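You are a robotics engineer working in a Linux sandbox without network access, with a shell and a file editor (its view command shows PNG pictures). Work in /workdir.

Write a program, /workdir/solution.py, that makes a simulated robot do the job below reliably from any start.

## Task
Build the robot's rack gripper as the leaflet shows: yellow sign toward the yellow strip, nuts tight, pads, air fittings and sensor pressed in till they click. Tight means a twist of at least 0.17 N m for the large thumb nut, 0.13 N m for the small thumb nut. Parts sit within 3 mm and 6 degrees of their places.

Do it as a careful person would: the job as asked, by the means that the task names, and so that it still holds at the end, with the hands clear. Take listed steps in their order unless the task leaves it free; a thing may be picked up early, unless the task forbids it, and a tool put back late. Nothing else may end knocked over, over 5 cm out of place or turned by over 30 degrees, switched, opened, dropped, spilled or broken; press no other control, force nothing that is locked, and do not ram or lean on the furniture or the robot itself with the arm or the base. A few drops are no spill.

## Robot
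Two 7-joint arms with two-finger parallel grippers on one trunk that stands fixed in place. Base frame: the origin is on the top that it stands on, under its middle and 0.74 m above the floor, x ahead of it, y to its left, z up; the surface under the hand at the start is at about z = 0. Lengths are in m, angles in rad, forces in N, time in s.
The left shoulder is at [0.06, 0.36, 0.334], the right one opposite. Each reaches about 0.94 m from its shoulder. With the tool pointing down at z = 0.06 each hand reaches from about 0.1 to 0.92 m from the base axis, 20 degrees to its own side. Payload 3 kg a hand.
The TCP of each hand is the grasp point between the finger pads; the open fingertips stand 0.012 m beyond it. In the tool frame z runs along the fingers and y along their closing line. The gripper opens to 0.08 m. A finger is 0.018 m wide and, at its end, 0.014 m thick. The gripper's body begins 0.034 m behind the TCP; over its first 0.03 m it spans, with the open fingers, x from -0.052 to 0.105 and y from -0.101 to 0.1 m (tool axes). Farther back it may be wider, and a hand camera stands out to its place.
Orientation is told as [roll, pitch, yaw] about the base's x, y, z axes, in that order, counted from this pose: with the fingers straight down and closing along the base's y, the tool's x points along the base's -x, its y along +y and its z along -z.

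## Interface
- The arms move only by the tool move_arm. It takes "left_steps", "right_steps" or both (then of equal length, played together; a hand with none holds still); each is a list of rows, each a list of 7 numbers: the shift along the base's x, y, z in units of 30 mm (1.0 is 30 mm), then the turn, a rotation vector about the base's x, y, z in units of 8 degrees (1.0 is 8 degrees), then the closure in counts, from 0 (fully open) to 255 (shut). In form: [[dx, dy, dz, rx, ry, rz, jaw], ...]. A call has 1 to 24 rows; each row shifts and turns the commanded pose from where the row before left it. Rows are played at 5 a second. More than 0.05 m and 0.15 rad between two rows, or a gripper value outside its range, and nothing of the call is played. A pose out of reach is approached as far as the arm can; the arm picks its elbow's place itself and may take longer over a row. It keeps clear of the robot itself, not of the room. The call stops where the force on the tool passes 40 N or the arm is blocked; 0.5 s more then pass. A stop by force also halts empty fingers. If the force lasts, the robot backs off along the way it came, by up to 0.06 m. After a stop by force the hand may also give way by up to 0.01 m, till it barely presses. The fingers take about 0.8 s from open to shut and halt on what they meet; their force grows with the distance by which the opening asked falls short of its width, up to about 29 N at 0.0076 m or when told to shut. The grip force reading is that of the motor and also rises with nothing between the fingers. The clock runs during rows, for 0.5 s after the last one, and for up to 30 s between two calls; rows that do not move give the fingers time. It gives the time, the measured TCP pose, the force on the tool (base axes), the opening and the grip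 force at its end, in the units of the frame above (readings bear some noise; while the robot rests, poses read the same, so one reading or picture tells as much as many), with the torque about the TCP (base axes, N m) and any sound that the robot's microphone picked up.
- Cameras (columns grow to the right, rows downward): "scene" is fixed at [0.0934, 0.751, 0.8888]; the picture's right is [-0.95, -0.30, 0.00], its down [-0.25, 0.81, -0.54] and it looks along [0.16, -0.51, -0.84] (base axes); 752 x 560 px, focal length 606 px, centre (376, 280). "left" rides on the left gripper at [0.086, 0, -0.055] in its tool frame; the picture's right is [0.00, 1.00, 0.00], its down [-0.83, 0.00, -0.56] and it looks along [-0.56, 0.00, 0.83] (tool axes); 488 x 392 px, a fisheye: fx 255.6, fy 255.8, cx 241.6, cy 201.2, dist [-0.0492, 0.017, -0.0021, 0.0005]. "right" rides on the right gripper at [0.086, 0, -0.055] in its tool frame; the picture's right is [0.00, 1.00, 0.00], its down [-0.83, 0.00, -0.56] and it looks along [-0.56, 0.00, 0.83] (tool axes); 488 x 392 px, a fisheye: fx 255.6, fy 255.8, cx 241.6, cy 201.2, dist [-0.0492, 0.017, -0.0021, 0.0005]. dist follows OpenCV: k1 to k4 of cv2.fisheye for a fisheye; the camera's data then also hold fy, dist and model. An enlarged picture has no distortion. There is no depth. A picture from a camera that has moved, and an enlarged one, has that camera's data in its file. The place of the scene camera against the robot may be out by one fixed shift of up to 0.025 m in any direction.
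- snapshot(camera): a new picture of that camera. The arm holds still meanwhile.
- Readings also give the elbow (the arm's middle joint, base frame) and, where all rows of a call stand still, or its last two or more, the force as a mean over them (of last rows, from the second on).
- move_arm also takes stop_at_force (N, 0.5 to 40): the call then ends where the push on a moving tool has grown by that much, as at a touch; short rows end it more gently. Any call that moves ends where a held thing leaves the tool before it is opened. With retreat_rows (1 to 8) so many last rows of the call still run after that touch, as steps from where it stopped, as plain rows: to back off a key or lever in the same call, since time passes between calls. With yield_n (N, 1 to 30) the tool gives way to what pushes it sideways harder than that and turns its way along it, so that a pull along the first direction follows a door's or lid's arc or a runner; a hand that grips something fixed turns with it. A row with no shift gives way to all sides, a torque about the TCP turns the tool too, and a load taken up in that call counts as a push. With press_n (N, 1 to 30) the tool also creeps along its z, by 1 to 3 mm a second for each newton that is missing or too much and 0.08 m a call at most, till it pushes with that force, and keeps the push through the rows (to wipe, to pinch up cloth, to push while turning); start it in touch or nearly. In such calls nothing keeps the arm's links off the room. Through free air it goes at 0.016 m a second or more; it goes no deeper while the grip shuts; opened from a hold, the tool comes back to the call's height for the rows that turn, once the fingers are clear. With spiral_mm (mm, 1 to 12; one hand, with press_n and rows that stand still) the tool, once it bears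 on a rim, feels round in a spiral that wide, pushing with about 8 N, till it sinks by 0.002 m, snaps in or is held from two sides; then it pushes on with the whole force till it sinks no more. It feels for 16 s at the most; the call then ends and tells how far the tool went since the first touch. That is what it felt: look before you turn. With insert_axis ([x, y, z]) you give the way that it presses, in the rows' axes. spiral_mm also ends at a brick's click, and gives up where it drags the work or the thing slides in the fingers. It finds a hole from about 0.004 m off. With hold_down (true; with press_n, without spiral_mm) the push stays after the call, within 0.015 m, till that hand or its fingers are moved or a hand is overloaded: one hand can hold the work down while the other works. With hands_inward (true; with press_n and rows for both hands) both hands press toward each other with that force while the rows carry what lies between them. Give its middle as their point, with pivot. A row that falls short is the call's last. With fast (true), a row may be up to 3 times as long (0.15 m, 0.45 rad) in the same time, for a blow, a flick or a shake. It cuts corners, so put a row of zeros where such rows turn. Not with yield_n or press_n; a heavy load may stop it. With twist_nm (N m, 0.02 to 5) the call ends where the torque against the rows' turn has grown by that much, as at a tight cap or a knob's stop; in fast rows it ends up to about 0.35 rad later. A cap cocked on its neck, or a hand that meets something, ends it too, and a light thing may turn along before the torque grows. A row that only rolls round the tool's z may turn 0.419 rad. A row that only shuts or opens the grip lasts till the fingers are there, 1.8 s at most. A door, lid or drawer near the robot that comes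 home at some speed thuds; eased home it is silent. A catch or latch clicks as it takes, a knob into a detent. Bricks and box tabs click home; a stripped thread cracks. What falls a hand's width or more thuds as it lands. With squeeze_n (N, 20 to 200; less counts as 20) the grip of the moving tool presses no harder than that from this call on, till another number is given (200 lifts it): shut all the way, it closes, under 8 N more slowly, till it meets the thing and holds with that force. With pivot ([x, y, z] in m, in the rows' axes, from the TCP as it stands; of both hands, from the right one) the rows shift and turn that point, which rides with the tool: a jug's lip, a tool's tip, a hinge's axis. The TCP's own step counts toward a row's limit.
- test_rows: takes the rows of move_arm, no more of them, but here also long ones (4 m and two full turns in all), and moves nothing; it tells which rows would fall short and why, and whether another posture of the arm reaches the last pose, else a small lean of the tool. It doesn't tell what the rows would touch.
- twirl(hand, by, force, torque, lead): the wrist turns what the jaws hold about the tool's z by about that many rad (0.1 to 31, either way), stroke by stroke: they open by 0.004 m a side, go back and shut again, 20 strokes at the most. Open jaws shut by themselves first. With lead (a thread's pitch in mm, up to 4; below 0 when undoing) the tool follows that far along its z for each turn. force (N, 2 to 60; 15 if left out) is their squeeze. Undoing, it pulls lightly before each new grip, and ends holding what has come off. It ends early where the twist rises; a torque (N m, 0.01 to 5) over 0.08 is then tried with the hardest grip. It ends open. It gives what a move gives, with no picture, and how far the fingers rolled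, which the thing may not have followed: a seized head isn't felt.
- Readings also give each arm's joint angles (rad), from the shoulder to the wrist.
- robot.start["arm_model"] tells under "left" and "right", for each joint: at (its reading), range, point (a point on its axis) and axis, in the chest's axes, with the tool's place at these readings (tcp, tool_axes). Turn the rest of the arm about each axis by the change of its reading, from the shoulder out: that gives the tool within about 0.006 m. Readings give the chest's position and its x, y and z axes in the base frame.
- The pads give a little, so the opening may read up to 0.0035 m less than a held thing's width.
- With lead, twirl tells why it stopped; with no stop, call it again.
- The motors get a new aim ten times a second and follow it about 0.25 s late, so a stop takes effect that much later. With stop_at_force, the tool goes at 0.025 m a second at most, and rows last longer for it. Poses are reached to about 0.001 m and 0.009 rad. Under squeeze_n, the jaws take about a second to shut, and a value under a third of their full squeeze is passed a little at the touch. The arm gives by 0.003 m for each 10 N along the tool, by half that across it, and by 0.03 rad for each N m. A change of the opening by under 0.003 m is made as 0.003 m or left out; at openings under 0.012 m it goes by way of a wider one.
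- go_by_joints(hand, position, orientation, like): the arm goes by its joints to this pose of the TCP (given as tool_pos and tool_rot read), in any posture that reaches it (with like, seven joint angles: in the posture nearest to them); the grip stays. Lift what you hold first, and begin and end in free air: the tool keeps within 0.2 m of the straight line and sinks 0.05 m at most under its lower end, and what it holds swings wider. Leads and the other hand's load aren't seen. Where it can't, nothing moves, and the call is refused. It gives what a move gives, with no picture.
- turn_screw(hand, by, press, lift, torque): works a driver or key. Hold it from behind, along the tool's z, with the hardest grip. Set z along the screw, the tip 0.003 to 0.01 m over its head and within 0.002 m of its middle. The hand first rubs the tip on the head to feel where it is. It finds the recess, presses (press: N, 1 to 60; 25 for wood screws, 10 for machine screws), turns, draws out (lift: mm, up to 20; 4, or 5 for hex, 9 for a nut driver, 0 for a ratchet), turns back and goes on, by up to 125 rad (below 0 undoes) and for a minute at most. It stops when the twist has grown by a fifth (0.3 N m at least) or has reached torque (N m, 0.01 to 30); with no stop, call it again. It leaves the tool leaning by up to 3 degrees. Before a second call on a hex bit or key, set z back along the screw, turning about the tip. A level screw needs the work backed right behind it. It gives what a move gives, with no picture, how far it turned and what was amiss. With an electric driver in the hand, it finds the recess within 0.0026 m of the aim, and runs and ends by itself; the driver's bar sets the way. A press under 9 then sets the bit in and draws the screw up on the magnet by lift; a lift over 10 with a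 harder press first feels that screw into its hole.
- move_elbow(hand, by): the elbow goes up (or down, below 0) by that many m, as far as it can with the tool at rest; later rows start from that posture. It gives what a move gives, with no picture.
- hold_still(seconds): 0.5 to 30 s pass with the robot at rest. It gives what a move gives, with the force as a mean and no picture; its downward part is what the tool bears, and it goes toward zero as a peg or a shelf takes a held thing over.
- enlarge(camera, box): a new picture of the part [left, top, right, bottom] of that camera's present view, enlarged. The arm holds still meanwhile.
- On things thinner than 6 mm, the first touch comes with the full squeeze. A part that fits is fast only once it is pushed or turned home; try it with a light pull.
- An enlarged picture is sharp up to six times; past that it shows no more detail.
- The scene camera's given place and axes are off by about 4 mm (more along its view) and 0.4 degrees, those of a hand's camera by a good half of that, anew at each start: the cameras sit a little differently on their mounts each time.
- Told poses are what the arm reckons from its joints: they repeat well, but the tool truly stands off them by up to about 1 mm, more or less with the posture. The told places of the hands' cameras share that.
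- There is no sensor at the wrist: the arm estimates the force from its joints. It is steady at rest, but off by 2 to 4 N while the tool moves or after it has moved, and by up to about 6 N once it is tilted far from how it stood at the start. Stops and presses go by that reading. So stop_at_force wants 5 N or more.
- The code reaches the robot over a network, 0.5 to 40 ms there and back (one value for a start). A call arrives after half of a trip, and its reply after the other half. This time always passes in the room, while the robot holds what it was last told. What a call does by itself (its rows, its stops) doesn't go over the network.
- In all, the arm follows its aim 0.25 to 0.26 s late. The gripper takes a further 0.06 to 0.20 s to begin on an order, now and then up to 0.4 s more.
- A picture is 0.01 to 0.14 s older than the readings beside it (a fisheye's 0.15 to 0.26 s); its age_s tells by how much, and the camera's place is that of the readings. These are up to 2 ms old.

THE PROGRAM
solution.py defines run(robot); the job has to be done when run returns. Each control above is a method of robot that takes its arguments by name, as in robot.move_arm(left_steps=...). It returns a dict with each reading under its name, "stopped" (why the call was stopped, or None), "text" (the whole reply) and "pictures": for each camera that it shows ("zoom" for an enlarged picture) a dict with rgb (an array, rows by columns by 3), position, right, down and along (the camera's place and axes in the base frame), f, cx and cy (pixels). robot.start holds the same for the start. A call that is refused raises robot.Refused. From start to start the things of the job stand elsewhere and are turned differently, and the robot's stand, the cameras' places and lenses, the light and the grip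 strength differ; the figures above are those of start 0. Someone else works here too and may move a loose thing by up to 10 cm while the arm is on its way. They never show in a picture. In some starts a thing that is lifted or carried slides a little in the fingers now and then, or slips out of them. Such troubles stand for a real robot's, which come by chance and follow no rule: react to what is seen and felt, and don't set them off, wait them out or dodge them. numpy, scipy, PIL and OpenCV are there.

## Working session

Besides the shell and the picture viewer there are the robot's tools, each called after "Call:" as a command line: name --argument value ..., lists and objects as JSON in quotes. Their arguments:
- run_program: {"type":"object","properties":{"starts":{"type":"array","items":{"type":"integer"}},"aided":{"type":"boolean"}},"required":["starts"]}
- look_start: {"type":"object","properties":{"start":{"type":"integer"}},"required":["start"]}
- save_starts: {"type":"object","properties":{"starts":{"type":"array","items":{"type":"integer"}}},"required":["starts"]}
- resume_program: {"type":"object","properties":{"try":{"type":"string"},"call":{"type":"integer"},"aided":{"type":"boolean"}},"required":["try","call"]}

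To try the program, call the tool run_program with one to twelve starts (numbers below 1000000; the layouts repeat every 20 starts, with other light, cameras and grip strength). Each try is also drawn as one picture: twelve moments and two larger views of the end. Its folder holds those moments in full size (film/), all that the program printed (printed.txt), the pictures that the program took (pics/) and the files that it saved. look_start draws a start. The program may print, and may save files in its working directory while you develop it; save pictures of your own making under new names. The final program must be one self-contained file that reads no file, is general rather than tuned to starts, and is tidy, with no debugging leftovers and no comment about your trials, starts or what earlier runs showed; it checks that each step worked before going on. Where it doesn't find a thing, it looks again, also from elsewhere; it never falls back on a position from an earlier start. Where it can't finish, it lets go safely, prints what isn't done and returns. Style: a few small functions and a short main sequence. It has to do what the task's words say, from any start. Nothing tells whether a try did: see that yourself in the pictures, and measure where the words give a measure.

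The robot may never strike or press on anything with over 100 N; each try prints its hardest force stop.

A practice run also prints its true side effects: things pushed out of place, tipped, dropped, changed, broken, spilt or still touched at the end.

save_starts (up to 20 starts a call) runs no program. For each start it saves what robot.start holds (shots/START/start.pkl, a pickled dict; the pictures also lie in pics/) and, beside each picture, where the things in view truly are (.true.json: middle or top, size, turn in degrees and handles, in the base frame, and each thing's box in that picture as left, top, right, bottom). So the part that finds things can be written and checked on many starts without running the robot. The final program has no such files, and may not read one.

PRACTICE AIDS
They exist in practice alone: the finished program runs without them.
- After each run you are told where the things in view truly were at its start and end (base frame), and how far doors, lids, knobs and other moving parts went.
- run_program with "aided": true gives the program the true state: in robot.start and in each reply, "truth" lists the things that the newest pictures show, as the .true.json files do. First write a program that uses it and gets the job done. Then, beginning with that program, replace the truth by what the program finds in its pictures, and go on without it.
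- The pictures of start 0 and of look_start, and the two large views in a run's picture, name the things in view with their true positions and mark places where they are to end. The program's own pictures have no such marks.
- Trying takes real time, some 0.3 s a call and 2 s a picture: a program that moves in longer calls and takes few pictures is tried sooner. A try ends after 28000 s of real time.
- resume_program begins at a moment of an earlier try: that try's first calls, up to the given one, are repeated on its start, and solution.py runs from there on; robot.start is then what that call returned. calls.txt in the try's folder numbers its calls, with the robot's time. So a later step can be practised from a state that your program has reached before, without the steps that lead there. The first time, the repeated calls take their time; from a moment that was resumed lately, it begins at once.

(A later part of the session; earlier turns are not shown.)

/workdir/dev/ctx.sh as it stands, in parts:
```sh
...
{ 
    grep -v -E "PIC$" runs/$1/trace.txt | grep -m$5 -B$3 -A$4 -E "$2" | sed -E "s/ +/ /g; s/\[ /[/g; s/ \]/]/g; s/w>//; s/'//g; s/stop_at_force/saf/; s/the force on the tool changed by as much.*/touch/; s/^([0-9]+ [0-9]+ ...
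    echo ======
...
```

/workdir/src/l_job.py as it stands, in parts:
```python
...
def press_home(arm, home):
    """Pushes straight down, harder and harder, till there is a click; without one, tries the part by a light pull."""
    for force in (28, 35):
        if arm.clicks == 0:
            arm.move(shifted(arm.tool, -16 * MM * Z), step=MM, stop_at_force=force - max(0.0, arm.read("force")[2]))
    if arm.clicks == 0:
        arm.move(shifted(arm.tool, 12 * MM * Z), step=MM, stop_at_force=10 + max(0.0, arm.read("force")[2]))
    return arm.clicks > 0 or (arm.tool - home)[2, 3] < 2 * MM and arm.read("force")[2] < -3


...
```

```bash
cd /workdir && cat src/g_room.py src/h_bench.py src/f_arm.py
```

```text
# ---------------------------------------------------------------- room to move

CORNER, CELLS = np.array([-0.1, -0.9]), np.array([1000, 1800])


def shell(xs, ys, zs, spacing):
    """Points all over the faces of a box."""
    limits = np.array([xs, ys, zs], float)
    points = grid(*[np.linspace(low, high, int(np.ceil((high - low) / spacing)) + 1) for low, high in limits])
    return points[(points[:, :, None] == limits).any((1, 2))] * MM


JAW_POINTS = np.concatenate([shell((-9, 9), (0, 14.5), (-5, 12), 2.5), shell((-11, 11), (8, 21), (-14, -5), 3),
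                             shell((-11, 11), (11, 27), (-34, -14), 3.5)])
HAND_POINTS = np.concatenate(
    [shell((-21, 21), (-104, 104), (-75, -34), 7), shell((-32, 32), (-104, 104), (-150, -75), 14),
     shell((-53, -28), (-17, 17), (-81, -44), 6), shell((70, 93), (-17, 17), (-90, -48), 7),
     shell((93, 107), (-17, 17), (-80, -54), 7), shell((20, 75), (-17, 17), (-100, -65), 10),
     lathe([(55, z) for z in range(-150, -300, -15)], sides=20) * MM])


def jaw_points(gap):
    points = JAW_POINTS + Y * gap / 2
    return np.concatenate([points, points * (1, -1, 1)])


@lru_cache(maxsize=400)
def stamps(shape, at):
    """The height of each solid of a shape, as patches of the millimetre grid."""
    at, patches = np.frombuffer(at).reshape(4, 4), []
    for corners, planes in zip(shape.solids, shape.planes):
        cells = (carry(at, corners)[:, :2] - CORNER) / MM
        low, high = np.clip([np.floor(cells.min(0)), np.ceil(cells.max(0)) + 1], 0, CELLS).astype(int)
        points = grid(*map(np.arange, low, high)) * MM + CORNER
        top, bottom = np.full(len(points), np.inf), np.full(len(points), -np.inf)
        for normal, offset in zip(planes[:, :3] @ at[:3, :3].T, planes[:, 3]):
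            level = (normal @ at[:3, 3] - offset - points @ normal[:2]) / (normal[2] if abs(normal[2]) > 1e-6 else 1e-6)
            top, bottom = (top, np.maximum(bottom, level)) if normal[2] < -1e-6 else (np.minimum(top, level), bottom)
        patches.append((tuple(map(slice, low, high)), np.where(top > bottom, top, 0).reshape(high - low)))
    return patches


class Relief:
    """How high some things stand on the table. From a pose that is clear of it, the way straight up is clear too."""

    def __init__(self, things):
        self.widened = {0: np.zeros(CELLS, np.float32)}
        for thing in things:
            for window, heights in stamps(thing.shape, thing.at.tobytes()):
                self.widened[0][window] = np.maximum(self.widened[0][window], heights)

    def height(self, points, margin=0):
        """The greatest height within margin (mm) of each point."""
        if margin not in self.widened:
            form = cv2.MORPH_ELLIPSE if 1 < margin < 7 else cv2.MORPH_RECT
            self.widened[margin] = cv2.dilate(self.widened[0], cv2.getStructuringElement(form, (2 * margin + 1,) * 2))
        cells = np.clip(((points[..., :2] - CORNER) / MM + 0.5).astype(int), 0, CELLS - 1)
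        return self.widened[margin][cells[..., 0], cells[..., 1]]

    def room(self, points, margin=0):
        return (points[..., 2] - self.height(points, margin)).min(-1)

    def admits(self, tool, gap, margin=1):
        return (self.room(carry(tool, jaw_points(gap)), margin) > 0.6 * MM
                and self.room(carry(tool, HAND_POINTS), margin + 3) > (1 + margin) * MM)


# ---------------------------------------------------------------- both arms among the things

FRAME_POSTS = [Thing(Kind("robot", Shape([("white", lathe([(radius, 0), (radius, 420)], at))], spacing=10)), np.eye(4))
               for radius, at in ((38, (0, 0)), (96, (60, 360)), (96, (60, -360)))]

WALL = Kind("wall", Shape([("white", block((0, 250), (-900, 900), (0, 900)))], spacing=100))
SAFE_HEIGHT = 0.11


class Bench:
    def __init__(self, robot):
        readings = dict(robot.start)
        self.arms = [Arm(robot, hand, readings) for hand in HANDS]
        self.plate, self.busy, self.reliefs = Thing(KINDS["tool plate"], np.eye(4)), None, {}
        self.things = [self.plate]
        self.add_to_work(self.plate)

    def loose(self, kind):
        return [thing for thing in self.things if thing.kind is kind and not thing.fitted]

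    def fitted(self, kind):
        return [thing for thing in self.things if thing.kind is kind and thing.fitted]

    def lacks(self):
        return [kind for kind in KINDS.values() if kind.clamps and sum(thing.kind is kind for thing in self.things) < kind.count]

    def forget(self, things):
        self.things = [thing for thing in self.things if thing not in things]

    def add_to_work(self, thing):
        """Takes note of a fitted part. The work is the plate with all such parts, as one thing."""
        thing.fitted, solids, outlines = True, [], []
        for part in (part for part in self.things if part.fitted):
            at = inverse(self.plate.at) @ part.at
            for total, items in zip((solids, outlines), part.shape.recipe):
                total += [(mark, carry(at, corners * MM) / MM) for mark, corners in items]
        self.work = Thing(Kind("work", Shape(solids, outlines, 2)), self.plate.at)

    def place_work(self, at):
        change = levelled(at, at[2, 3]) @ inverse(self.plate.at)
        for thing in [self.work] + [thing for thing in self.things if thing.fitted]:
            thing.at = levelled(change @ thing.at, (change @ thing.at)[2, 3])

    def reaches(self, arm, *goals):
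        self.use(arm)
        return all(map(arm.reaches, goals))

    def relief(self, *without):
        things = [thing for thing in self.things + FRAME_POSTS if thing not in (*without, *(arm.held for arm in self.arms))]
        key = b"".join(thing.at.tobytes() for thing in things)
        self.reliefs[key] = self.reliefs.pop(key, None) or Relief(things)
        self.reliefs = dict(list(self.reliefs.items())[-4:])
        return self.reliefs[key]

    def park(self, arm):
        self.travel(arm, pose((0.25, 0.68 * arm.side, 0.42), lean(45 * DEG * arm.side)), 0.3)

    def use(self, arm):
        """Takes the other arm out of this one's way, and this one out of a twisted posture."""
        if self.busy is not arm:
            self.park(self.arms[arm is self.arms[0]])
        self.busy = arm
        if abs(arm.joints[2]) > 0.9 and not arm.held:
            arm.unwind()

    def is_clear(self, arm, path):
        """Whether the hand and its load keep off everything on the way, the straight ways up and down aside."""
        path = [at for leg in zip([arm.tool] + path, path) if norm((leg[1] - leg[0])[:2]).max() > 1e-6
                for at in [leg[0]] + between(*leg, 12 * MM)]
        return not path or self.relief().room(carry(np.array(path), arm.outline()), 7).min() > 7 * MM

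    def route(self, arm, goal, lowest, then):
        for other_way in (False, True):
            paths = (arm.arc(goal, height, other_way) for height in np.arange(lowest, 0.45, 0.02))
            path = next((path for path in paths if self.is_clear(arm, path)), None)
            if path and arm.can_follow([*path, *then]):
                return path
        return None

    def travel(self, arm, goal, lowest=0.0, then=()):
        """Goes to a pose in free air, as low as is safe, in a posture that also reaches the poses that are to follow."""
        for _ in range(2):
            if self.follow(arm, self.route(arm, goal, lowest, then)):
                return
            arm.unwind()
        arm.shun([goal, *then][-1])
        raise Trouble(f"the {arm.hand} arm finds no way to its goal")

    @staticmethod
    def follow(arm, path):
        """Goes along a path, if there is one; gives whether the hand has come to its end."""
        if path and arm.move(*path)["stopped"]:
            arm.shun(path[-1])
            raise Blocked(f"the {arm.hand} arm was stopped on its way")
        return bool(path) and norm((arm.tool - path[-1])[:3, 3]) < 12 * MM and norm(turn_between(arm.tool, path[-1])) < 0.15

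    def outlooks(self, arm, point, distance):
        """Tool poses for a view of a point from above, and for slanting views from all round it."""
        def usable(poses):
            return [at for at in poses if arm.strain(at) < 1.1 and self.relief().room(carry(at, arm.outline()), 7) > 15 * MM]

        yaws = arm.middle_yaw(point) + np.arange(-160, 161, 20) * DEG
        above = sorted(usable(aimed(point, yaw, CAMERA_SLANT, distance) for yaw in yaws), key=arm.strain)
        ring = [at for yaw in yaws for at in usable(aimed(point, yaw, tilt, distance) for tilt in (0, 0.2))[:1]]
        if len(ring) < 6:
            ring += usable(aimed(point, yaw, 1.1, distance + 0.05) for yaw in yaws)
        return above[:1], ring

    def look_round(self, point, span, distance, arms=None):
        """A view from above and three slanting ones, by the arm that gets round the point best."""
        options = {arm: self.outlooks(arm, point, distance) for arm in arms or self.arms}
        arm = max(options, key=lambda arm: 8 * len(options[arm][0]) + min(len(options[arm][1]), 13) + 2.5 * (arm is self.busy))
        above, ring = options[arm]
        sides = np.unique((np.array([0.1, 0.5, 0.9]) * len(ring)).astype(int)) if ring else []
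        self.use(arm)
        views = []
        for at in above + [ring[side] for side in sides]:
            if self.follow(arm, self.route(arm, at, SAFE_HEIGHT, ())):
                views.append(arm.picture(point, span))
            else:
                arm.shun(at)
        return views


# ---------------------------------------------------------------- one arm and its camera

FRAME = np.array([488, 392])
OPEN = 80 * MM


def jaw_for(gap):
    return int(np.clip(round(255 * (1 - gap / OPEN)), 0, 255))


def lean(yaw, tilt=0.0):
    """The tool's rotation with its camera at the heading yaw + 180 degrees; a tilt above 0 lifts the camera."""
    return turn(Z * yaw) @ turn(Y * tilt) @ DOWN


def aimed(point, yaw, tilt, distance):
    """The tool pose from which the camera looks straight at a point."""
    rotation = lean(yaw, tilt)
    return pose(point - rotation @ (CAMERA[:3, 3] + distance * CAMERA[:3, 2]), rotation)


def yaw_and_tilt(tool):
    """A tool's rotation as a tilt (a level rotation vector) followed by a yaw."""
    rotation = tool[:3, :3] @ DOWN
    tilt = aligning(Z, rotation[:, 2])
    yaw = heading((tilt.T @ rotation)[:, 0])
    return yaw, turn(-Z * yaw) @ Rotation.from_matrix(tilt).as_rotvec()


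def between(start, end, step=45 * MM):
    """Poses along the straight way between two, without the first."""
    shift, spin = end[:3, 3] - start[:3, 3], turn_between(start, end)
    count = int(max(1, np.ceil(norm(shift) / step), np.ceil(norm(spin) / 0.14)))
    shares = np.arange(1, count + 1)[:, None] / count
    return list(pose(start[:3, 3] + shares * shift, turn(shares * spin) @ start[:3, :3]))


class Arm:
    def __init__(self, robot, hand, readings):
        self.robot, self.hand, self.readings = robot, hand, readings
        self.kinematics = Kinematics(readings["arm_model"][hand], np.array(readings["chest position"]))
        self.lens = robot.start["pictures"][hand]
        self.side = 1 if hand == "left" else -1
        self.jaw, self.mount, self.strains, self.misses = 0, CAMERA, {}, []
        self.held = self.hold = self.first_hold = self.origin = None
        self.clicks = 0

    def read(self, name):
        return self.readings[f"{self.hand}_{name}"]

    @property
    def tool(self):
        return pose(self.read("tool_pos"), Rotation.from_euler("xyz", self.read("tool_rot")).as_matrix() @ DOWN)

    @property
    def gap(self):
        return self.read("finger_gap")

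    @property
    def joints(self):
        return np.array(self.read("joint angles"))

    def call(self, control, **arguments):
        try:
            reply = getattr(self.robot, control)(**arguments)
        except self.robot.Refused as refusal:
            raise Trouble(f"{control} was refused: {refusal}") from None
        self.readings.update(reply)
        self.clicks += any(sound in str(reply.get("heard")) for sound in ("snap", "click"))
        if self.held and "left the tool" in str(reply.get("stopped")):
            raise Missing(self.release(), "slipped out of the hand")
        return reply

    def release(self):
        """Notes that the held thing is left where it now is."""
        thing, self.held = self.held, None
        if thing:
            thing.at = self.tool @ self.hold
        return thing

    def strain(self, goal):
        """How hard a pose is to reach (inf: too hard); poses like those that the robot has ruled out count as harder."""
        key = np.round(goal[:3] * (12, 12, 12, 60)).astype(int).tobytes()
        if key not in self.strains:
            likeness = [np.exp(-np.sum(((miss - goal) * (2, 2, 2, 15)) ** 2)) for miss in self.misses]
            self.strains[key] = self.kinematics.strain(goal) + 4 * sum(likeness)
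        return self.strains[key]

    def shun(self, goal):
        self.misses.append(goal)
        self.strains.clear()

    def reaches(self, goal):
        if any(self.can_follow(self.arc(goal, 0.16, other_way)) for other_way in (False, True)):
            return True
        self.shun(goal)
        return False

    def can_follow(self, path):
        return "every row is in reach" in self.call("test_rows", **{f"{self.hand}_steps": self.rows(path)})["text"]

    def rows(self, path):
        path = np.array([self.tool] + list(path))
        steps = np.hstack([np.diff(path[:, :3, 3], axis=0) / (30 * MM), turn_between(path[:-1], path[1:]) / (8 * DEG)])
        return [[*map(float, step), self.jaw] for step in steps]

    def play(self, rows, **options):
        for first in range(0, len(rows), 24):
            reply = self.call("move_arm", **{f"{self.hand}_steps": rows[first:first + 24]}, **options)
            if reply["stopped"] or "out of reach" in reply["text"]:
                break
        return reply

    def move(self, *goals, step=45 * MM, **options):
        path = [at for leg in zip((self.tool, *goals), goals) for at in between(*leg, step)]
        return self.play(self.rows(path + path[-1:] * 3), **options)

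    def stay(self, count=1, **options):
        return self.play([[0, 0, 0, 0, 0, 0, self.jaw]] * count, **options)

    def settle(self, goal, point=(0, 0, 0), tolerance=0.3 * MM, tries=4):
        """Corrects the pose till a point that rides with the tool is at its goal."""
        for _ in range(tries):
            if norm(carry(self.tool, point) - carry(goal, point)) < tolerance and norm(turn_between(self.tool, goal)) < 0.012:
                break
            self.move(goal)

    def grip(self, gap, **options):
        self.jaw = jaw_for(gap)
        return self.stay(**options)

    def unwind(self):
        """Goes up and then by the joints to an easy posture."""
        self.move(shifted(self.tool, Z * max(0, 0.36 - self.tool[2, 3])))
        yaw = float(heading(self.tool[:3, 3] - self.kinematics.shoulder)) / 2
        position = self.kinematics.shoulder + turn(Z * yaw) @ (0.45, 0, 0.08)
        self.call("go_by_joints", hand=self.hand, position=position.tolist(), orientation=[0, 0, yaw],
                  like=[-self.side * yaw, *self.kinematics.rest[1:].tolist()])

    def middle_yaw(self, point):
        """The tool's yaw over a point at which the wrist is halfway between its ends."""
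        return heading(point - self.kinematics.shoulder) - self.side * 45 * DEG

    def roll(self, angle):
        """Rows that turn the tool about the upright."""
        count = int(abs(angle) / 0.38) + 1
        return [[0, 0, 0, 0, 0, float(angle / count / (8 * DEG)), self.jaw]] * count

    def arc(self, goal, height, other_way=False):
        """Poses up to a height, round the arm's base and down to a goal; the wrist unwinds, unless told the other way."""
        ends = []
        for at in (self.tool, goal):
            offset, (yaw, tilt) = at[:3, 3] - self.kinematics.shoulder, yaw_and_tilt(at)
            bearing, middle = heading(offset), self.middle_yaw(at[:3, 3])
            ends.append([bearing, norm(offset[:2]), max(at[2, 3], height), middle + wrap(yaw - middle), *tilt])
        ends = np.array(ends)
        ends[1, 3] -= other_way * np.copysign(2 * np.pi, ends[1, 3] - ends[0, 3])
        count = int(np.clip(np.ceil(max(abs(ends[1] - ends[0]) / (0.25, 0.15, 0.15, 0.5, 0.5, 0.5, 1))), 1, 14))
        path, farthest = [], max(self.tool[0, 3], goal[0, 3], 0.4 if self.held else 0.5)
        for bearing, radius, z, yaw, *tilt in np.linspace(*ends, count + 1):
            x, y, _ = self.kinematics.shoulder + turn(Z * bearing) @ X * radius
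            path.append(pose((min(x, farthest), y, z), turn(Z * yaw) @ turn(tilt) @ DOWN))
        return path[int(height <= self.tool[2, 3]):] + [goal] * int(height > goal[2, 3])

    def outline(self):
        """Points on the hand and on what it holds, in the tool's frame."""
        load = [carry(self.hold, self.held.shape.cloud[::4])] if self.held else []
        return np.concatenate([HAND_POINTS[::2], jaw_points(self.gap)[::3], *load])

    def picture(self, point, span):
        """An enlarged view, about span wide, of the place round a point."""
        local = carry(inverse(self.tool @ CAMERA), point)
        angle = np.arccos(unit(local)[2])
        bent = angle * np.polyval([*self.lens["dist"][::-1], 1], angle ** 2)
        half = np.clip(self.lens["f"] * np.arctan(span / 2 / norm(local)), 41, 195)
        middle = np.array([self.lens["cx"], self.lens["cy"]]) + self.lens["f"] * bent * unit(local[:2])
        middle = np.clip(middle, half + 0.5, FRAME - half - 0.5)
        box = np.concatenate([middle - half, middle + half]).tolist()
        view = View(self.call("enlarge", camera=self.hand, box=box)["pictures"]["zoom"], self.mount, self.gap)
        if self.held:
            self.held.at = view.tool @ self.hold
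        return view

    def calibrate(self, views, plate):
        """Finds how the camera truly sits on the hand, from views of the plate; gives the plate's pose."""
        for reach in (10, 5, 2.5, 1.5):
            pivot, slip = carry(plate, PLATE.middle), self.mount @ inverse(CAMERA)
            information = np.diag(np.array([0.05, 0.05, MM, 0.003, 0.003, 0.3] + [3 * MM] * 3 + [0.008] * 3) ** -2.0)
            pull = -information @ np.concatenate([Z * plate[2, 3], np.cross(Z, plate[:3, 2]), slip[:3, 3], turn_between(np.eye(4), slip)])
            for view in views:
                seen = fit(PLATE, plate, [view], reach * MM, (5 * MM,) * 3 + (0.02,) * 3)
                rows = edge_equations(PLATE, seen, view, 0.5 * MM, pivot)[0]
                spread = np.linalg.inv(rows.T @ rows + np.eye(6)) + np.diag([0.2 * MM] * 3 + [0.001] * 3) ** 2
                spread /= max(share_borne_out(PLATE, seen, view) - 0.5, 0.01) ** 2 * 8
                axes = view.tool[:3, :3]
                link = np.block([[np.eye(6), -np.block([[axes, np.cross(axes.T, pivot - view.tool[:3, 3]).T], [0 * axes, axes]])]])
                information += link.T @ np.linalg.solve(spread, link)
                pull += link.T @ np.linalg.solve(spread, np.append(carry(seen, PLATE.middle) - pivot, turn_between(plate, seen)))
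            step = np.linalg.solve(information, pull)
            self.mount, plate = pose(step[6:9], turn(step[9:])) @ self.mount, nudged(plate, step[:6], pivot)
            for view in views:
                view.camera = view.tool @ self.mount
        return plate
```

View /workdir/runs/031_start18/film.png

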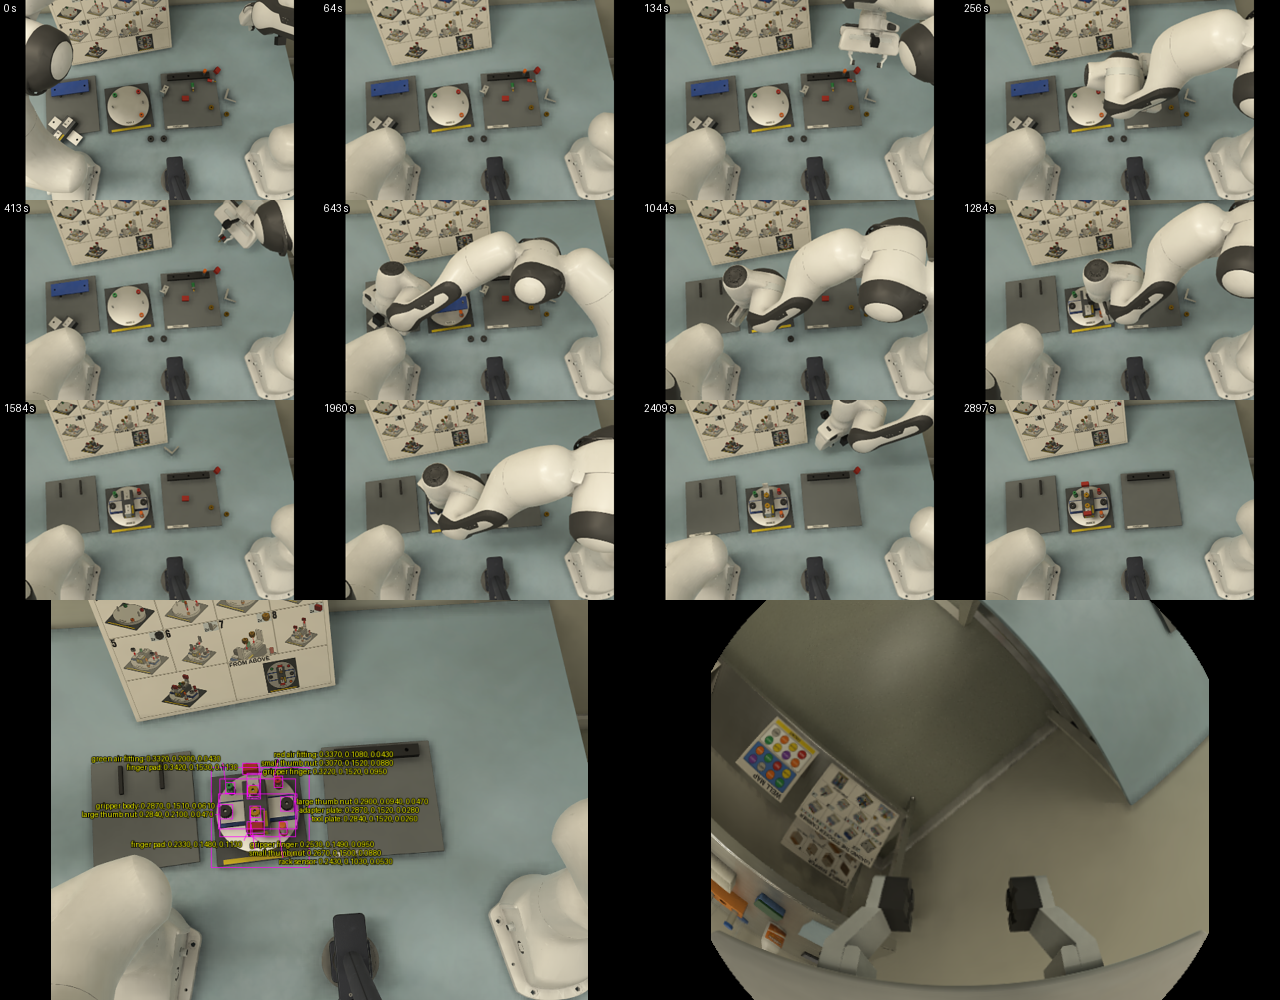

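```bash
cd /workdir && sed -n 1113,1178p runs/031_start18/trace.txt | grep -v -E "PIC$|TEST" | sed -E "s/ +/ /g; s/\[ /[/g; s/ \]/]/g; s/w>//; s/'//g; s/stop_at_force/saf/; s/the force on the tool changed by as much.*/touch/; s/^([0-9]+ [0-9]+s) [a-z_>]*>([a-z_]+>[a-z_]+) /\1 \2 /" | cut -c1-220; echo ------; sed -n 1745,1780p runs/031_start18/trace.txt | grep -v -E "PIC$|TEST" | sed -E "s/ +/ /g; s/\[ /[/g; s/ \]/]/g; s/w>//; s/'//g; s/stop_at_force/saf/; s/the force on the tool changed by as much.*/touch/; s/^([0-9]+ [0-9]+s) [a-z_>]*>([a-z_]+>[a-z_]+) /\1 \2 /" | cut -c1-200
```

```text
== next_move cpu 4.3 gripper finger left cost 1.94 w8/24 pick [319.9 -237.7 13.1] y156 t[0 0] place [520.6 -17.1 13.5] y-150 t[0 0]
984 1546s grip>stay l 1 [249.9 680.4 419.6] y45 t[0 0] F [-0.6 -2.8 3.7] Tz -0.14 gap 23.8 
986 1552s travel>follomove l 24 [500.1 127.5 213.8] y-121 t[0 0] F [0.4 -1.3 1.9] Tz -0.29 gap 23.8 q[0.4 0. 0.1 2.4 -0. 0.7 -1.6] 
987 1556s travel>follomove l 17 [319.2 -237.5 43.1] y156 t[0 0] F [2.6 -1.9 2.2] Tz -0.35 gap 23.8 q[0.8 0.8 0.3 1.8 -0.4 0.7 -2.2] 
 check_place v110 gripper finger d [0. -0.4 0.] [-0.8 0.5 0.1] z 9.3 0.83 true[-0. -0. 0.4] tilt90
 way [65, -16]
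989 1559s come_down>move l 11 {saf: 12} [319.7 -238.5 12.6] y156 t[0 0] F [1.9 -0.2 1.6] Tz -0.11 gap 23.8 
990 1560s grip>stay l 1 [319.7 -238.5 12.7] y156 t[0 0] F [1.7 -0.3 1.8] Tz -0.11 gap 7.7 
991 1561s take>move l 4 [320.6 -238.4 17.6] y156 t[0 0] F [1.8 -1.8 0.9] Tz -0.19 gap 7.7 
992 1563s lift>move l 6 [320.7 -238.9 42.7] y156 t[0 0] F [2.5 0.4 1.5] Tz -0.28 gap 7.7 
 check_hold v111 gripper finger d [-0.1 -0.5 0.3] [0.1 -0.5 0.1] z 39.7 0.85 0.74 0.67 0.49 0.85 0.63 0.46 true[-0.7 0.3 0.1] tilt90
995 1567s travel>follomove l 13 [519.9 -17.8 43.9] y-150 t[0 2] F [-7.5 -2.3 10.8] Tz -0.02 gap 7.7 q[0.6 0.6 0.1 2. -0.2 0.5 -1.8] 
 check_hold v112 gripper finger d [-0.6 -0.1 0.2] [-0. -0.1 -0.1] z 40.3 0.9 0.9 0.79 0.5 0.9 0.54 0.49 true[-0.2 -0.2 0.5] tilt90
997 1569s set_down>move l 5 [520.7 -21.6 32.8] y-149 t[2 3] F [-17.4 -3.7 31.4] Tz 0.27 gap 7.7 
998 1570s lower>move l 18 {saf: 9} [520.1 -21. 32.3] y-149 t[3 5] F [-2.4 -0.3 5.5] Tz -0.05 gap 7.7 STOP the force on the tool passed its limit at 41 N (the readings are from 
999 1572s lower>move l 18 {saf: 9} [520.9 -20.1 31.] y-149 t[3 5] F [-2.3 -1.1 4.1] Tz -0.02 gap 7.7 STOP touch
1000 1573s grip>stay l 1 [520.9 -20.1 31.1] y-149 t[3 5] F [-2.5 -0.5 4.5] Tz 0.04 gap 24.6 
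1001 1574s lift>move l 6 [520.6 -20.8 61.1] y-149 t[3 4] F [0.7 0.5 2.3] Tz -0.33 gap 24.6 
1003 1581s travel>follomove l 24 [471.1 541.4 377.3] y-24 t[1 1] F [0.8 -0.7 1.5] Tz -0.36 gap 24.6 q[-0.1 -0.3 -0.3 2.3 -0.1 1.2 -0.7] 
1004 1584s travel>follomove l 13 [249.8 680.1 420.7] y45 t[0 0] F [1.5 -0.6 1.5] Tz -0.24 gap 24.6 q[-0.5 -0.7 -0.4 2.4 -0.2 1.4 -0.] 
== next_move cpu 1.1 gripper finger right cost 1.80 w6/22 pick [508.8 -60.6 17.6] y-60 t[0 50] place [541.1 23.4 35.8] y120 t[0 -40]
1007 1584s grip>stay r 1 [250. -680.3 419.6] y-45 t[0 0] F [-2.4 -0.2 1.1] Tz -0.05 gap 22.4 
1009 1590s travel>follomove r 24 [508.2 -60.6 48.3] y-60 t[0 50] F [-2. -0.6 3.7] Tz -0.01 gap 22.4 q[-0. 0.7 0.4 2.1 0.8 0.8 0.7] 
1010 1591s travel>follomove r 2 [508.3 -60.7 48.4] y-60 t[0 50] F [-2. -0.7 3.7] Tz -0.01 gap 22.4 q[-0. 0.7 0.4 2.1 0.8 0.8 0.7] 
 check_place v113 gripper finger d [0. 0. 0.] [0. 0. 0.] z 10.0 0.25 true[9. 6. -0.] tilt90
#### recover Missing("the gripper finger isnt where it should be") rss 702 wall 2431
1012 1592s lift>move l 4 [250.2 680. 420.7] y45 t[0 0] F [0.7 -1. 1.7] Tz -0.17 gap 24.6 
1013 1593s grip>stay l 1 [250.2 680. 420.6] y45 t[0 0] F [0.9 -1. 1.9] Tz -0.17 gap 39.7 
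1014 1594s lift>move r 4 [508.3 -60.7 48.4] y-60 t[0 50] F [-2. -0.7 3.7] Tz -0.01 gap 22.4 
1015 1595s grip>stay r 1 [508.3 -60.7 48.4] y-60 t[0 50] F [-2. -0.7 3.7] Tz -0.02 gap 39.4 
1018 1599s look_round>follomove r 13 [499.3 -2.2 151.] y-61 t[0 0] F [-1.8 -2.1 2.4] Tz -0.1 gap 39.4 
1021 1604s look_round>follomove r 23 [511.1 -82.4 150.7] y80 t[0 0] F [-1.5 0.5 0.7] Tz -0.16 gap 39.4 
1024 1609s look_round>follomove r 23 [554. -12.3 150.8] y-140 t[0 0] F [-3.5 0.1 1.6] Tz -0.16 gap 39.4 
== recognise cpu 4.9 gripper finger [528.4 -34.2 9.8] tilt90 true[0.6 0.2 0.2] tilt90
#### fasten gripper finger rss 702 wall 2454
== next_move cpu 0.5 gripper finger right cost 1.56 w6/22 pick [523.4 -57.5 15.9] y-45 t[0 30] place [537.9 -51.1 39.8] y120 t[0 -40]
1028 1616s grip>stay r 1 [554. -12.2 150.8] y-140 t[0 0] F [-3.4 0.1 1.6] Tz -0.16 gap 22.4 
1030 1621s travel>follomove r 24 [536.6 -38.9 126.4] y61 t[0 18] F [-1.9 0.6 0.8] Tz -0.04 gap 22.4 q[0.4 0.5 0.3 1.9 -0.3 1.1 -0.2] 
1031 1625s travel>follomove r 21 [523. -57.2 76.5] y-45 t[0 30] F [-5.1 0.3 2.2] Tz -0.23 gap 22.4 q[0.3 0.5 0.2 2.1 0.6 0.8 0.8] STOP the force on the tool passed its limit at 40 N (the readings are from 
#### recover Blocked(the right arm was stopped on its way) rss 702 wall 2467
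1032 1627s lift>move l 4 [250.1 680.1 420.6] y45 t[0 0] F [0.7 -0.8 1.3] Tz -0.13 gap 39.7 
1033 1627s grip>stay l 1 [250. 680.1 420.6] y45 t[0 0] F [0.8 -0.7 1.4] Tz -0.12 gap 39.7 
1034 1629s lift>move r 4 [523. -57.1 76.7] y-45 t[0 30] F [-4.7 0.7 1.8] Tz -0.2 gap 22.4 
1035 1630s grip>stay r 1 [523. -57.1 76.7] y-45 t[0 30] F [-4.4 1. 1.7] Tz -0.2 gap 39.4 
1037 1634s follow>move r 16 [462.1 -269.2 327.4] y0 t[0 34] F [-2.8 3.2 1.4] Tz 0.18 gap 39.4 q[0.1 -0. 0.1 2.1 0.1 1.7 0.1] 
1040 1637s follow>move r 14 [460.4 80.9 326.6] y0 t[0 34] F [-2.4 1.7 0.7] Tz 0.05 gap 39.4 q[0.5 0.5 0.3 1.5 0.3 1.7 0.7] 
1043 1639s follow>move r 7 [413.5 79.7 408.9] y-0 t[0 12] F [-1.3 -0.1 1.4] Tz 0.02 gap 39.4 q[0.5 0.1 0.3 1.7 0.1 1.5 0.8] 
1046 1644s travel>follomove r 24 [250.2 -678.8 421.8] y-45 t[0 0] F [-0.3 1.1 1.2] Tz -0.05 gap 39.4 q[-0.4 -0.7 -0.5 2.4 -0.3 1.4 0.1] 
1047 1645s travel>follomove r 3 [250.3 -678.7 421.5] y-45 t[0 0] F [-0.3 1.2 1.6] Tz -0.02 gap 39.4 q[-0.4 -0.7 -0.5 2.4 -0.3 1.4 0.1] 
1049 1648s follow>move l 12 [461.5 430.5 327.1] y0 t[0 34] F [-1.9 0.7 3.3] Tz -0.24 gap 39.7 q[-0.1 -0. -0. 2.1 -0.1 1.7 -0.1] 
== survey cpu 52.5 lacks []
#### fasten gripper finger rss 702 wall 2546
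1052 1681s travel>follomove l 12 [249.4 680.4 420.] y45 t[0 0] F [1.8 -1.6 1.4] Tz -0.29 gap 39.7 q[-0.5 -0.7 -0.4 2.4 -0.2 1.4 -0.] 
== next_move cpu 3.7 gripper finger right cost 2.12 w8/24 pick [523.2 -11.9 13.3] y45 t[0 0] place [529.1 -199.9 13.5] y60 t[0 0]
------
== next_move cpu 5.0 finger pad left cost 2.37 w27/43 pick [297.3 -68.8 27.3] y176 t[0 41] place [535.9 -133. 19.1] y-60 t[0 -30]
1521 2353s grip>stay l 1 [249.5 680.3 419.7] y45 t[0 0] F [-0.1 -1.5 1.7] Tz -0.21 gap 42.9 
1523 2358s travel>follomove l 24 [481.3 197.6 212.8] y-108 t[0 28] F [1.1 -2.3 -0.1] Tz -0.12 gap 42.9 q[2.1 -0.8 -1.5 2.4 -1.2 1.5 -0.6] 
1524 2364s travel>follomove l 17 [297.6 -68.4 57.] y176 t[0 41] F [2.1 -1.5 1.] Tz -0.17 gap 42.9 q[1.6 0.4 -0.5 2.4 -1.5 0.5 -0.6] 
 check_place v151 finger pad d [0.8 -0.5 -0.] [-0.1 -1.3 -0.1] z 17.6 0.93 true[-0.7 0.6 0.9] tilt90
 way [75, 75]
1526 2367s come_down>move l 11 {saf: 12} [297.9 -69.3 28.] y176 t[0 42] F [1.4 -3.2 2.4] Tz -0.04 gap 42.9 
1527 2368s settle>move l 4 [297.8 -69.4 27.2] y176 t[0 42] F [0.8 -3.1 2.2] Tz -0.04 gap 42.9 
1528 2369s grip>stay l 1 [297.8 -69.4 27.1] y176 t[0 42] F [1. -3.1 2.2] Tz -0.03 gap 25.4 
1529 2370s take>move l 4 [297.9 -69.1 32.1] y176 t[0 42] F [1.9 -1.6 2.2] Tz -0.12 gap 25.4 
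1530 2372s lift>move l 6 [297.4 -69.7 56.5] y176 t[0 42] F [1.1 -2.1 1.1] Tz -0.15 gap 25.4 
 check_hold v152 finger pad d [-0.6 0.1 0.2] [0. 2.4 -0.3] z 46.8 0.95 0.94 0.59 0.95 0.84 0.58 0.95 true[0.3 -0.1 0.2] tilt90
1533 2378s travel>follomove l 24 [535.6 -133.2 44.9] y-60 t[0 -28] F [-0.9 -1.7 1.5] Tz -0.05 gap 25.4 q[0.7 0.8 0.2 1.9 0.5 0. -0.8] 
1534 2379s travel>follomove l 1 [535.6 -133.3 45.] y-60 t[0 -28] F [-1. -1.6 1.6] Tz -0.05 gap 25.4 q[0.7 0.8 0.2 1.9 0.5 0. -0.8] 
 check_hold v153 finger pad d [-0.5 -0.2 0.3] [-1.5 -0.8 -0.1] z 27.9 0.96 0.94 0.56 0.96 0.81 0.8 0.96 true[-1. 1.3 0.7] tilt20
1536 2381s set_down>move l 5 [536.3 -133.2 27.7] y-60 t[0 -26] F [0.5 -3.3 2.2] Tz -0.22 gap 25.4 
1537 2383s lower>move l 10 {saf: 9} [536.9 -133.7 19.4] y-60 t[0 -26] F [0.4 -2.2 4.7] Tz -0.12 gap 25.4 
1538 2384s grip>stay l 1 [536.2 -133.5 17.5] y-60 t[0 -26] F [0.5 -2.3 1.8] Tz -0.37 gap 42.4 
1539 2386s lift>move l 6 [537. -133. 47.8] y-60 t[0 -26] F [-0.2 -2.3 1.4] Tz -0.22 gap 42.4 
1541 2391s travel>follomove l 24 [520.1 525.8 374.8] y5 t[0 -10] F [1.6 -3.3 0.7] Tz -0.24 gap 42.4 q[0.3 -0.4 -0.6 2.3 -0.2 1. -0.1] 
1542 2394s travel>follomove l 12 [249. 679.5 420.1] y45 t[0 0] F [0.6 -3.1 1.5] Tz -0.3 gap 42.4 q[-0.2 -0.8 -0.6 2.4 -0.4 1.4 0.2] 
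== next_move cpu 0.3 finger pad right cost 0.20 w12/28 pick [538.1 -136.7 14.5] y-150 t[0 0] place [232.9 147.9 116.5] y93 t[0 0]
1545 2395s grip>stay r 1 [250.3 -680.7 419.4] y-45 t[0 0] F [-1.7 -0.4 0.7] Tz -0.05 gap 29.0 
1547 2400s travel>follomove r 24 [535. -385.6 213.1] y125 t[0 0] F [-2.5 -0.9 0.8] Tz -0.05 gap 29.0 q[1.4 -0.4 -1.5 2.4 -0.5 0.8 -1.8] 
1548 2404s travel>follomove r 17 [537.8 -137.2 44.1] y-150 t[0 0] F [-2.7 -0.8 0.5] Tz 0.07 gap 29.0 q[2.5 -0.9 -2.2 2.2 -1.1 0.8 -2.5] 
 check_place v154 finger pad d [0. 0. 0.] [0. 0. 0.] z 0.0 0.03 true[67.9 31.7 0.] tilt0
#### recover Missing("the finger pad isnt where it should be") rss 702 wall 3607
1550 2406s lift>move l 4 [249.3 679.5 420.1] y45 t[0 0] F [0.8 -2.2 1.6] Tz -0.35 gap 42.4 
1551 2407s grip>stay l 1 [249.3 679.5 420.] y45 t[0 0] F [0.8 -2.1 1.7] Tz -0.35 gap 39.4 
1552 2408s lift>move r 4 [537.8 -137.2 44.1] y-150 t[0 0] F [-2.9 -0.8 0.4] Tz 0.07 gap 29.0 
1553 2409s grip>stay r 1 [537.8 -137.2 44.1] y-150 t[0 0] F [-2.8 -0.9 0.5] Tz 0.08 gap 39.8 
1554 2412s unwind>move r 11 [537.2 -136.7 360.2] y-150 t[0 0] F [-1.6 0.7 0.8] Tz -0.17 gap 39.8 
```

```bash
cd /workdir && cat src/j_plan.py
```

```text
# ---------------------------------------------------------------- choosing a grip

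HAND_CORNERS = HAND_POINTS[ConvexHull(HAND_POINTS).vertices][::2]
STEEPEST = 62 * DEG
Move = namedtuple("Move", "cost thing arm grip width opening goal rough", defaults=[False])
cost_of = attrgetter("cost")


def tilt_of(tools):
    return np.arccos(np.clip(-tools[..., 2, 2], -1, 1))


def toppled(kind, at):
    """The stance that a thing falls into when it is let go in a pose near one."""
    ups = (at[:3, :3] @ kind.twins[:, :3, :3] @ np.transpose(kind.rests)).swapaxes(1, 2).reshape(-1, 3)
    corners = carry(at, kind.bulk)
    spin = Rotation.from_matrix(aligning(ups[ups[:, 2].argmax()], Z)).as_rotvec()
    return nudged(at, np.append(0 * spin, spin * (norm(spin) < 0.5)), corners[corners[:, 2].argmin()])


def rough_grips(thing):
    """Pinches from all round on whatever of a part's top then lies between the pads; they may turn it as they shut."""
    found, stride = [], max(2 * MM, thing.shape.radius / 8)
    for yaw, tilt, roll in grid(np.arange(36) * 10 * DEG, (0, -0.45, 0.45, 0.8), (0, -0.45, 0.45)):
        grip = inverse(thing.at) @ pose(thing.middle, lean(yaw, tilt) @ turn(X * roll))
        cloud = carry(inverse(grip), thing.shape.cloud)
        for x in np.arange(-0.8, 0.81, stride / thing.shape.radius) * thing.shape.radius:
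            strip = cloud[abs(cloud[:, 0] - x) < 9.5 * MM]
            for z in strip[:, 2].min() + np.array([-4, -1, 2, 5, 8]) * MM if len(strip) else ():
                points = strip[strip[:, 2] < z + 12.5 * MM] - (x, 0, z)
                inner = points[(abs(points[:, 0]) < 6.5 * MM) & (points[:, 2] < 9.5 * MM), 1]
                if len(inner) > 10 and 4 * MM < np.ptp(points[:, 1]) < 60 * MM:
                    low, high = points[:, 1].min(), points[:, 1].max()
                    touches = [points[abs(points[:, 1] - end) < MM, ::2].mean(0) for end in (low, high)]
                    skew, wedge = norm(touches[1] - touches[0]) / (high - low), (high - low - np.ptp(inner)) / (3 * MM)
                    at = grip @ pose((x, (low + high) / 2, z))
                    lever = norm((thing.at @ at)[:2, 3] - thing.middle[:2]) / (30 * MM)
                    if skew < 1 and wedge < 0.6:
                        found.append((at, high - low, 1.5 + 3 * skew + 3 * wedge + lever + 0.1 * (8 - z / MM + strip[:, 2].min() / MM)))
    return [np.array(column) for column in zip(*found)]


def roughly_clear(relief, tools, widths):
    tips = grid((-9 * MM, 9 * MM), SIDES, [12 * MM]) * (1 + Y * (np.reshape(widths, (-1, 1, 1)) / 2 + 8 * MM - 1))
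    return (relief.room(carry(tools, tips), 1) > 0.6 * MM) & (relief.room(carry(tools, HAND_CORNERS), 4) > 2 * MM)


def fouls(kind, grip, width):
    """Whether a grip touches its part with more than the pads."""
    for points, gap in ((jaw_points(width + 1.6 * MM), 0), (HAND_POINTS, 3 * MM)):
        points = carry(grip, points)
        points = points[norm(points - kind.shape.middle) < kind.shape.radius + gap]
        if len(points) and kind.shape.distance(points).min() < gap:
            return True
    return False


def tightness(relief, tool, width):
    """What it costs to have the open hand at a pose (inf: no room), and how far it may be open there."""
    for cost, spare, margin in ((0, 16, 4), (0.2, 10, 4), (0.5, 10, 1), (0.7, 16, 1), (1.0, 6, 1)):
        opening = max(width + spare * MM, 13 * MM)
        if relief.admits(tool, opening, margin):
            return cost, opening
    return np.inf, None


def candidates(bench, thing, stances, grips, widths, flaws):
    """Grips that may do, the most promising first: the cost so far, the grip's number and the row of its goals."""
    picks = thing.at @ grips
    usable = np.nonzero((tilt_of(picks) < STEEPEST) & (abs(picks[:, 2, 1]) < 0.6))[0]
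    usable = usable[roughly_clear(bench.relief(), picks[usable], widths[usable] + 2 * MM)]
    costs = flaws[usable] + tilt_of(picks[usable]) ** 2 + 3 * abs(picks[usable, 2, 1])
    found = []
    for row, goals in enumerate(stances):
        places, leaning = goals[0] @ grips[usable], norm(turn_between(goals[0], toppled(thing.kind, goals[0]))) > 0.1
        fine = (tilt_of(places) < STEEPEST) & (abs(places[:, 2, 1]) < (0.2 if grips is thing.kind.grips[0] else 0.6))
        fine[fine] = carry(places[fine], HAND_CORNERS)[..., 2].min(-1) > 2 * MM
        found += zip((costs + 0.9 * leaning + tilt_of(places) ** 2 + 3 * abs(places[:, 2, 1]))[fine], usable[fine], repeat(row))
    return sorted(found)


def best_moves(bench, thing, stances, extras=0.0, count=1, grips=None):
    """The easiest ways to take a thing to the best few of some goals, each under the number of its column.
    stances: rows of goals that differ by yaw and shift only; extras: what each column costs on top."""
    here, rest, grips, best = bench.relief(), bench.relief(thing), grips or thing.kind.grips, {}
    extras, reached = np.broadcast_to(extras, stances.shape[1]), np.full(stances.shape[1] + count, np.inf)
    for cost, index, row in candidates(bench, thing, stances, *grips)[:6000]:
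        limit = np.sort(reached)[count - 1]
        allowance = np.minimum(reached[:-count], limit) - extras - cost - 0.04 * min(limit, 4) - 0.04
        if allowance.max() < 0.2 * min(cost, 1):
            break
        grip, width = grips[0][index], grips[1][index]
        pick, places = thing.at @ grip, stances[row] @ grip
        strains = {arm: arm.strain(pick) + 0.2 * (arm is not bench.busy) for arm in bench.arms}
        if min(strains.values()) >= allowance.max() or not rest.admits(pick, width) or fouls(thing.kind, grip, width):
            continue
        cramp, opening = tightness(here, pick, width)
        ways = [(cramp + strain + arm.strain(places[column]), column, arm)
                for column in np.nonzero(roughly_clear(rest, places, width))[0]
                for arm, strain in strains.items() if cramp + strain < allowance[column]]
        ways = sorted((way for way in ways if way[0] < allowance[way[1]]), key=lambda way: way[0] + extras[way[1]])
        for effort, column, arm in ways[:12]:
            total = cost + effort + extras[column] + tightness(rest, places[column], width)[0]
            if total < reached[column]:
                reached[column], best[column] = total, Move(total, thing, arm, grip, width, opening, stances[row, column])
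    return best


def free_spots(bench, thing):
    """Level poses on a few bare places of the table, where a thing may be laid down with room round it."""
    relief, spots, size = bench.relief(thing), [], round(thing.shape.radius / MM)
    points = grid(np.arange(0.22, 0.6, 0.02), np.arange(-0.36, 0.56, 0.02), [0])
    poses = shifted(pose(rotation=turn(np.arange(12)[:, None] * 30 * DEG * Z)), points[:, None])
    footprint = thing.shape.cloud[::5] if not thing.kind.small else Z[None]
    bare = relief.height(carry(poses, footprint), 35 if thing.kind.small else 10).max(-1) == 0
    crowding = 10 * relief.height(points, size + 55) + 5 * relief.height(points, 110) + 2 * abs(points[:, 0] - 0.42)
    for number in np.argsort(crowding + norm(points - bench.plate.middle) + norm(points - thing.middle) / 2):
        if len(spots) < 3 and bare[number].any() and all(norm(points[number] - points[spot]) > 0.08 for spot in spots):
            spots.append(number)
    return poses[spots][bare[spots]]


def stances_at(spots, kind, up, leans=()):
    """Rows of poses at the spots with an axis up, or leaning from that so little that the thing will fall into it."""
    return np.array([spots @ kind.resting(up, spin) @ twin for spin in [0 * X, *leans]
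                     for twin in kind.twins[:1 if up[2] and not spin.any() else None]])


def plan_regrips(bench, thing, seat):
    """Moves that lay a thing down in the open; they count half, but include the cost of going on to the seat."""
    kind, lying, anchors, moves = thing.kind, thing.at, [(0, 1, seat)], []
    spots, toll = free_spots(bench, thing), 0.6 if kind.small else 1.3
    for up in kind.rests if len(spots) else ():
        onward = np.full(len(spots), 6.0)
        for cost, weight, thing.at in anchors:
            for column, move in best_moves(bench, thing, stances_at(spots, kind, up), count=5).items():
                onward[column] = min(onward[column], cost + weight * move.cost)
        if up[2]:
            anchors += [(onward.min() + toll, 0.5, spots[onward.argmin()] @ kind.resting(up, spin)) for spin in kind.leans]
        thing.at = lying
        found = best_moves(bench, thing, stances_at(spots, kind, up, kind.leans), 2 * (onward + toll)).values()
        moves += [move._replace(cost=move.cost / 2) for move in found]
        if any(move.cost < anchors[-1][0] + 1.8 for move in moves):
            break
    return moves


def plan_clearing(bench, things):
    """Moves that take one of these things, or else a small neighbour, into the open: a small thing just as it lies,
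    a large one turned as far toward upright as the wrist allows."""
    moves = []
    for other in bench.things:
        distance = min(norm(other.middle - thing.middle) for thing in things)
        if other in things or other.kind.small and not other.fitted and distance < 0.08:
            spots, pinches, up = free_spots(bench, other), rough_grips(other), other.at[2, :3]
            spin = Rotation.from_matrix(aligning(up, Z)).as_rotvec() * (not other.kind.small)
            for share, grips in product(np.linspace(0, 1, int(norm(spin) / 0.35) + 1), (None, pinches)) if len(spots) else ():
                stances = stances_at(spots, other.kind, turn(share * spin) @ up)
                found = best_moves(bench, other, stances, 100 * distance, grips=grips)
                moves += [move._replace(cost=2 + move.cost / 2 + 3 * (1 - share) * norm(spin), rough=bool(grips or share))
                          for move in found.values()]
    return moves


def next_move(bench, kind, seat, patient):
    """The best move that brings a part of this kind to the seat or, with patience, makes that easier."""
    things = bench.loose(kind)
    for _ in range(12 * bool(things)):
        moves = [move for thing in things for move in best_moves(bench, thing, (seat @ kind.twins)[None]).values()]
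        if not moves or patient and min(map(cost_of, moves)) > 1.6:
            moves += [move for thing in things for move in plan_regrips(bench, thing, seat)]
        if not moves or patient and min(map(cost_of, moves)) > 4.5:
            moves += plan_clearing(bench, things)
        move = min(moves, key=cost_of, default=None)
        if not move:
            break
        if bench.reaches(move.arm, move.thing.at @ move.grip, move.goal @ move.grip):
            return move
    raise Missing(things[0], "offers no grip") if things else Missing(Thing(kind, seat))
```

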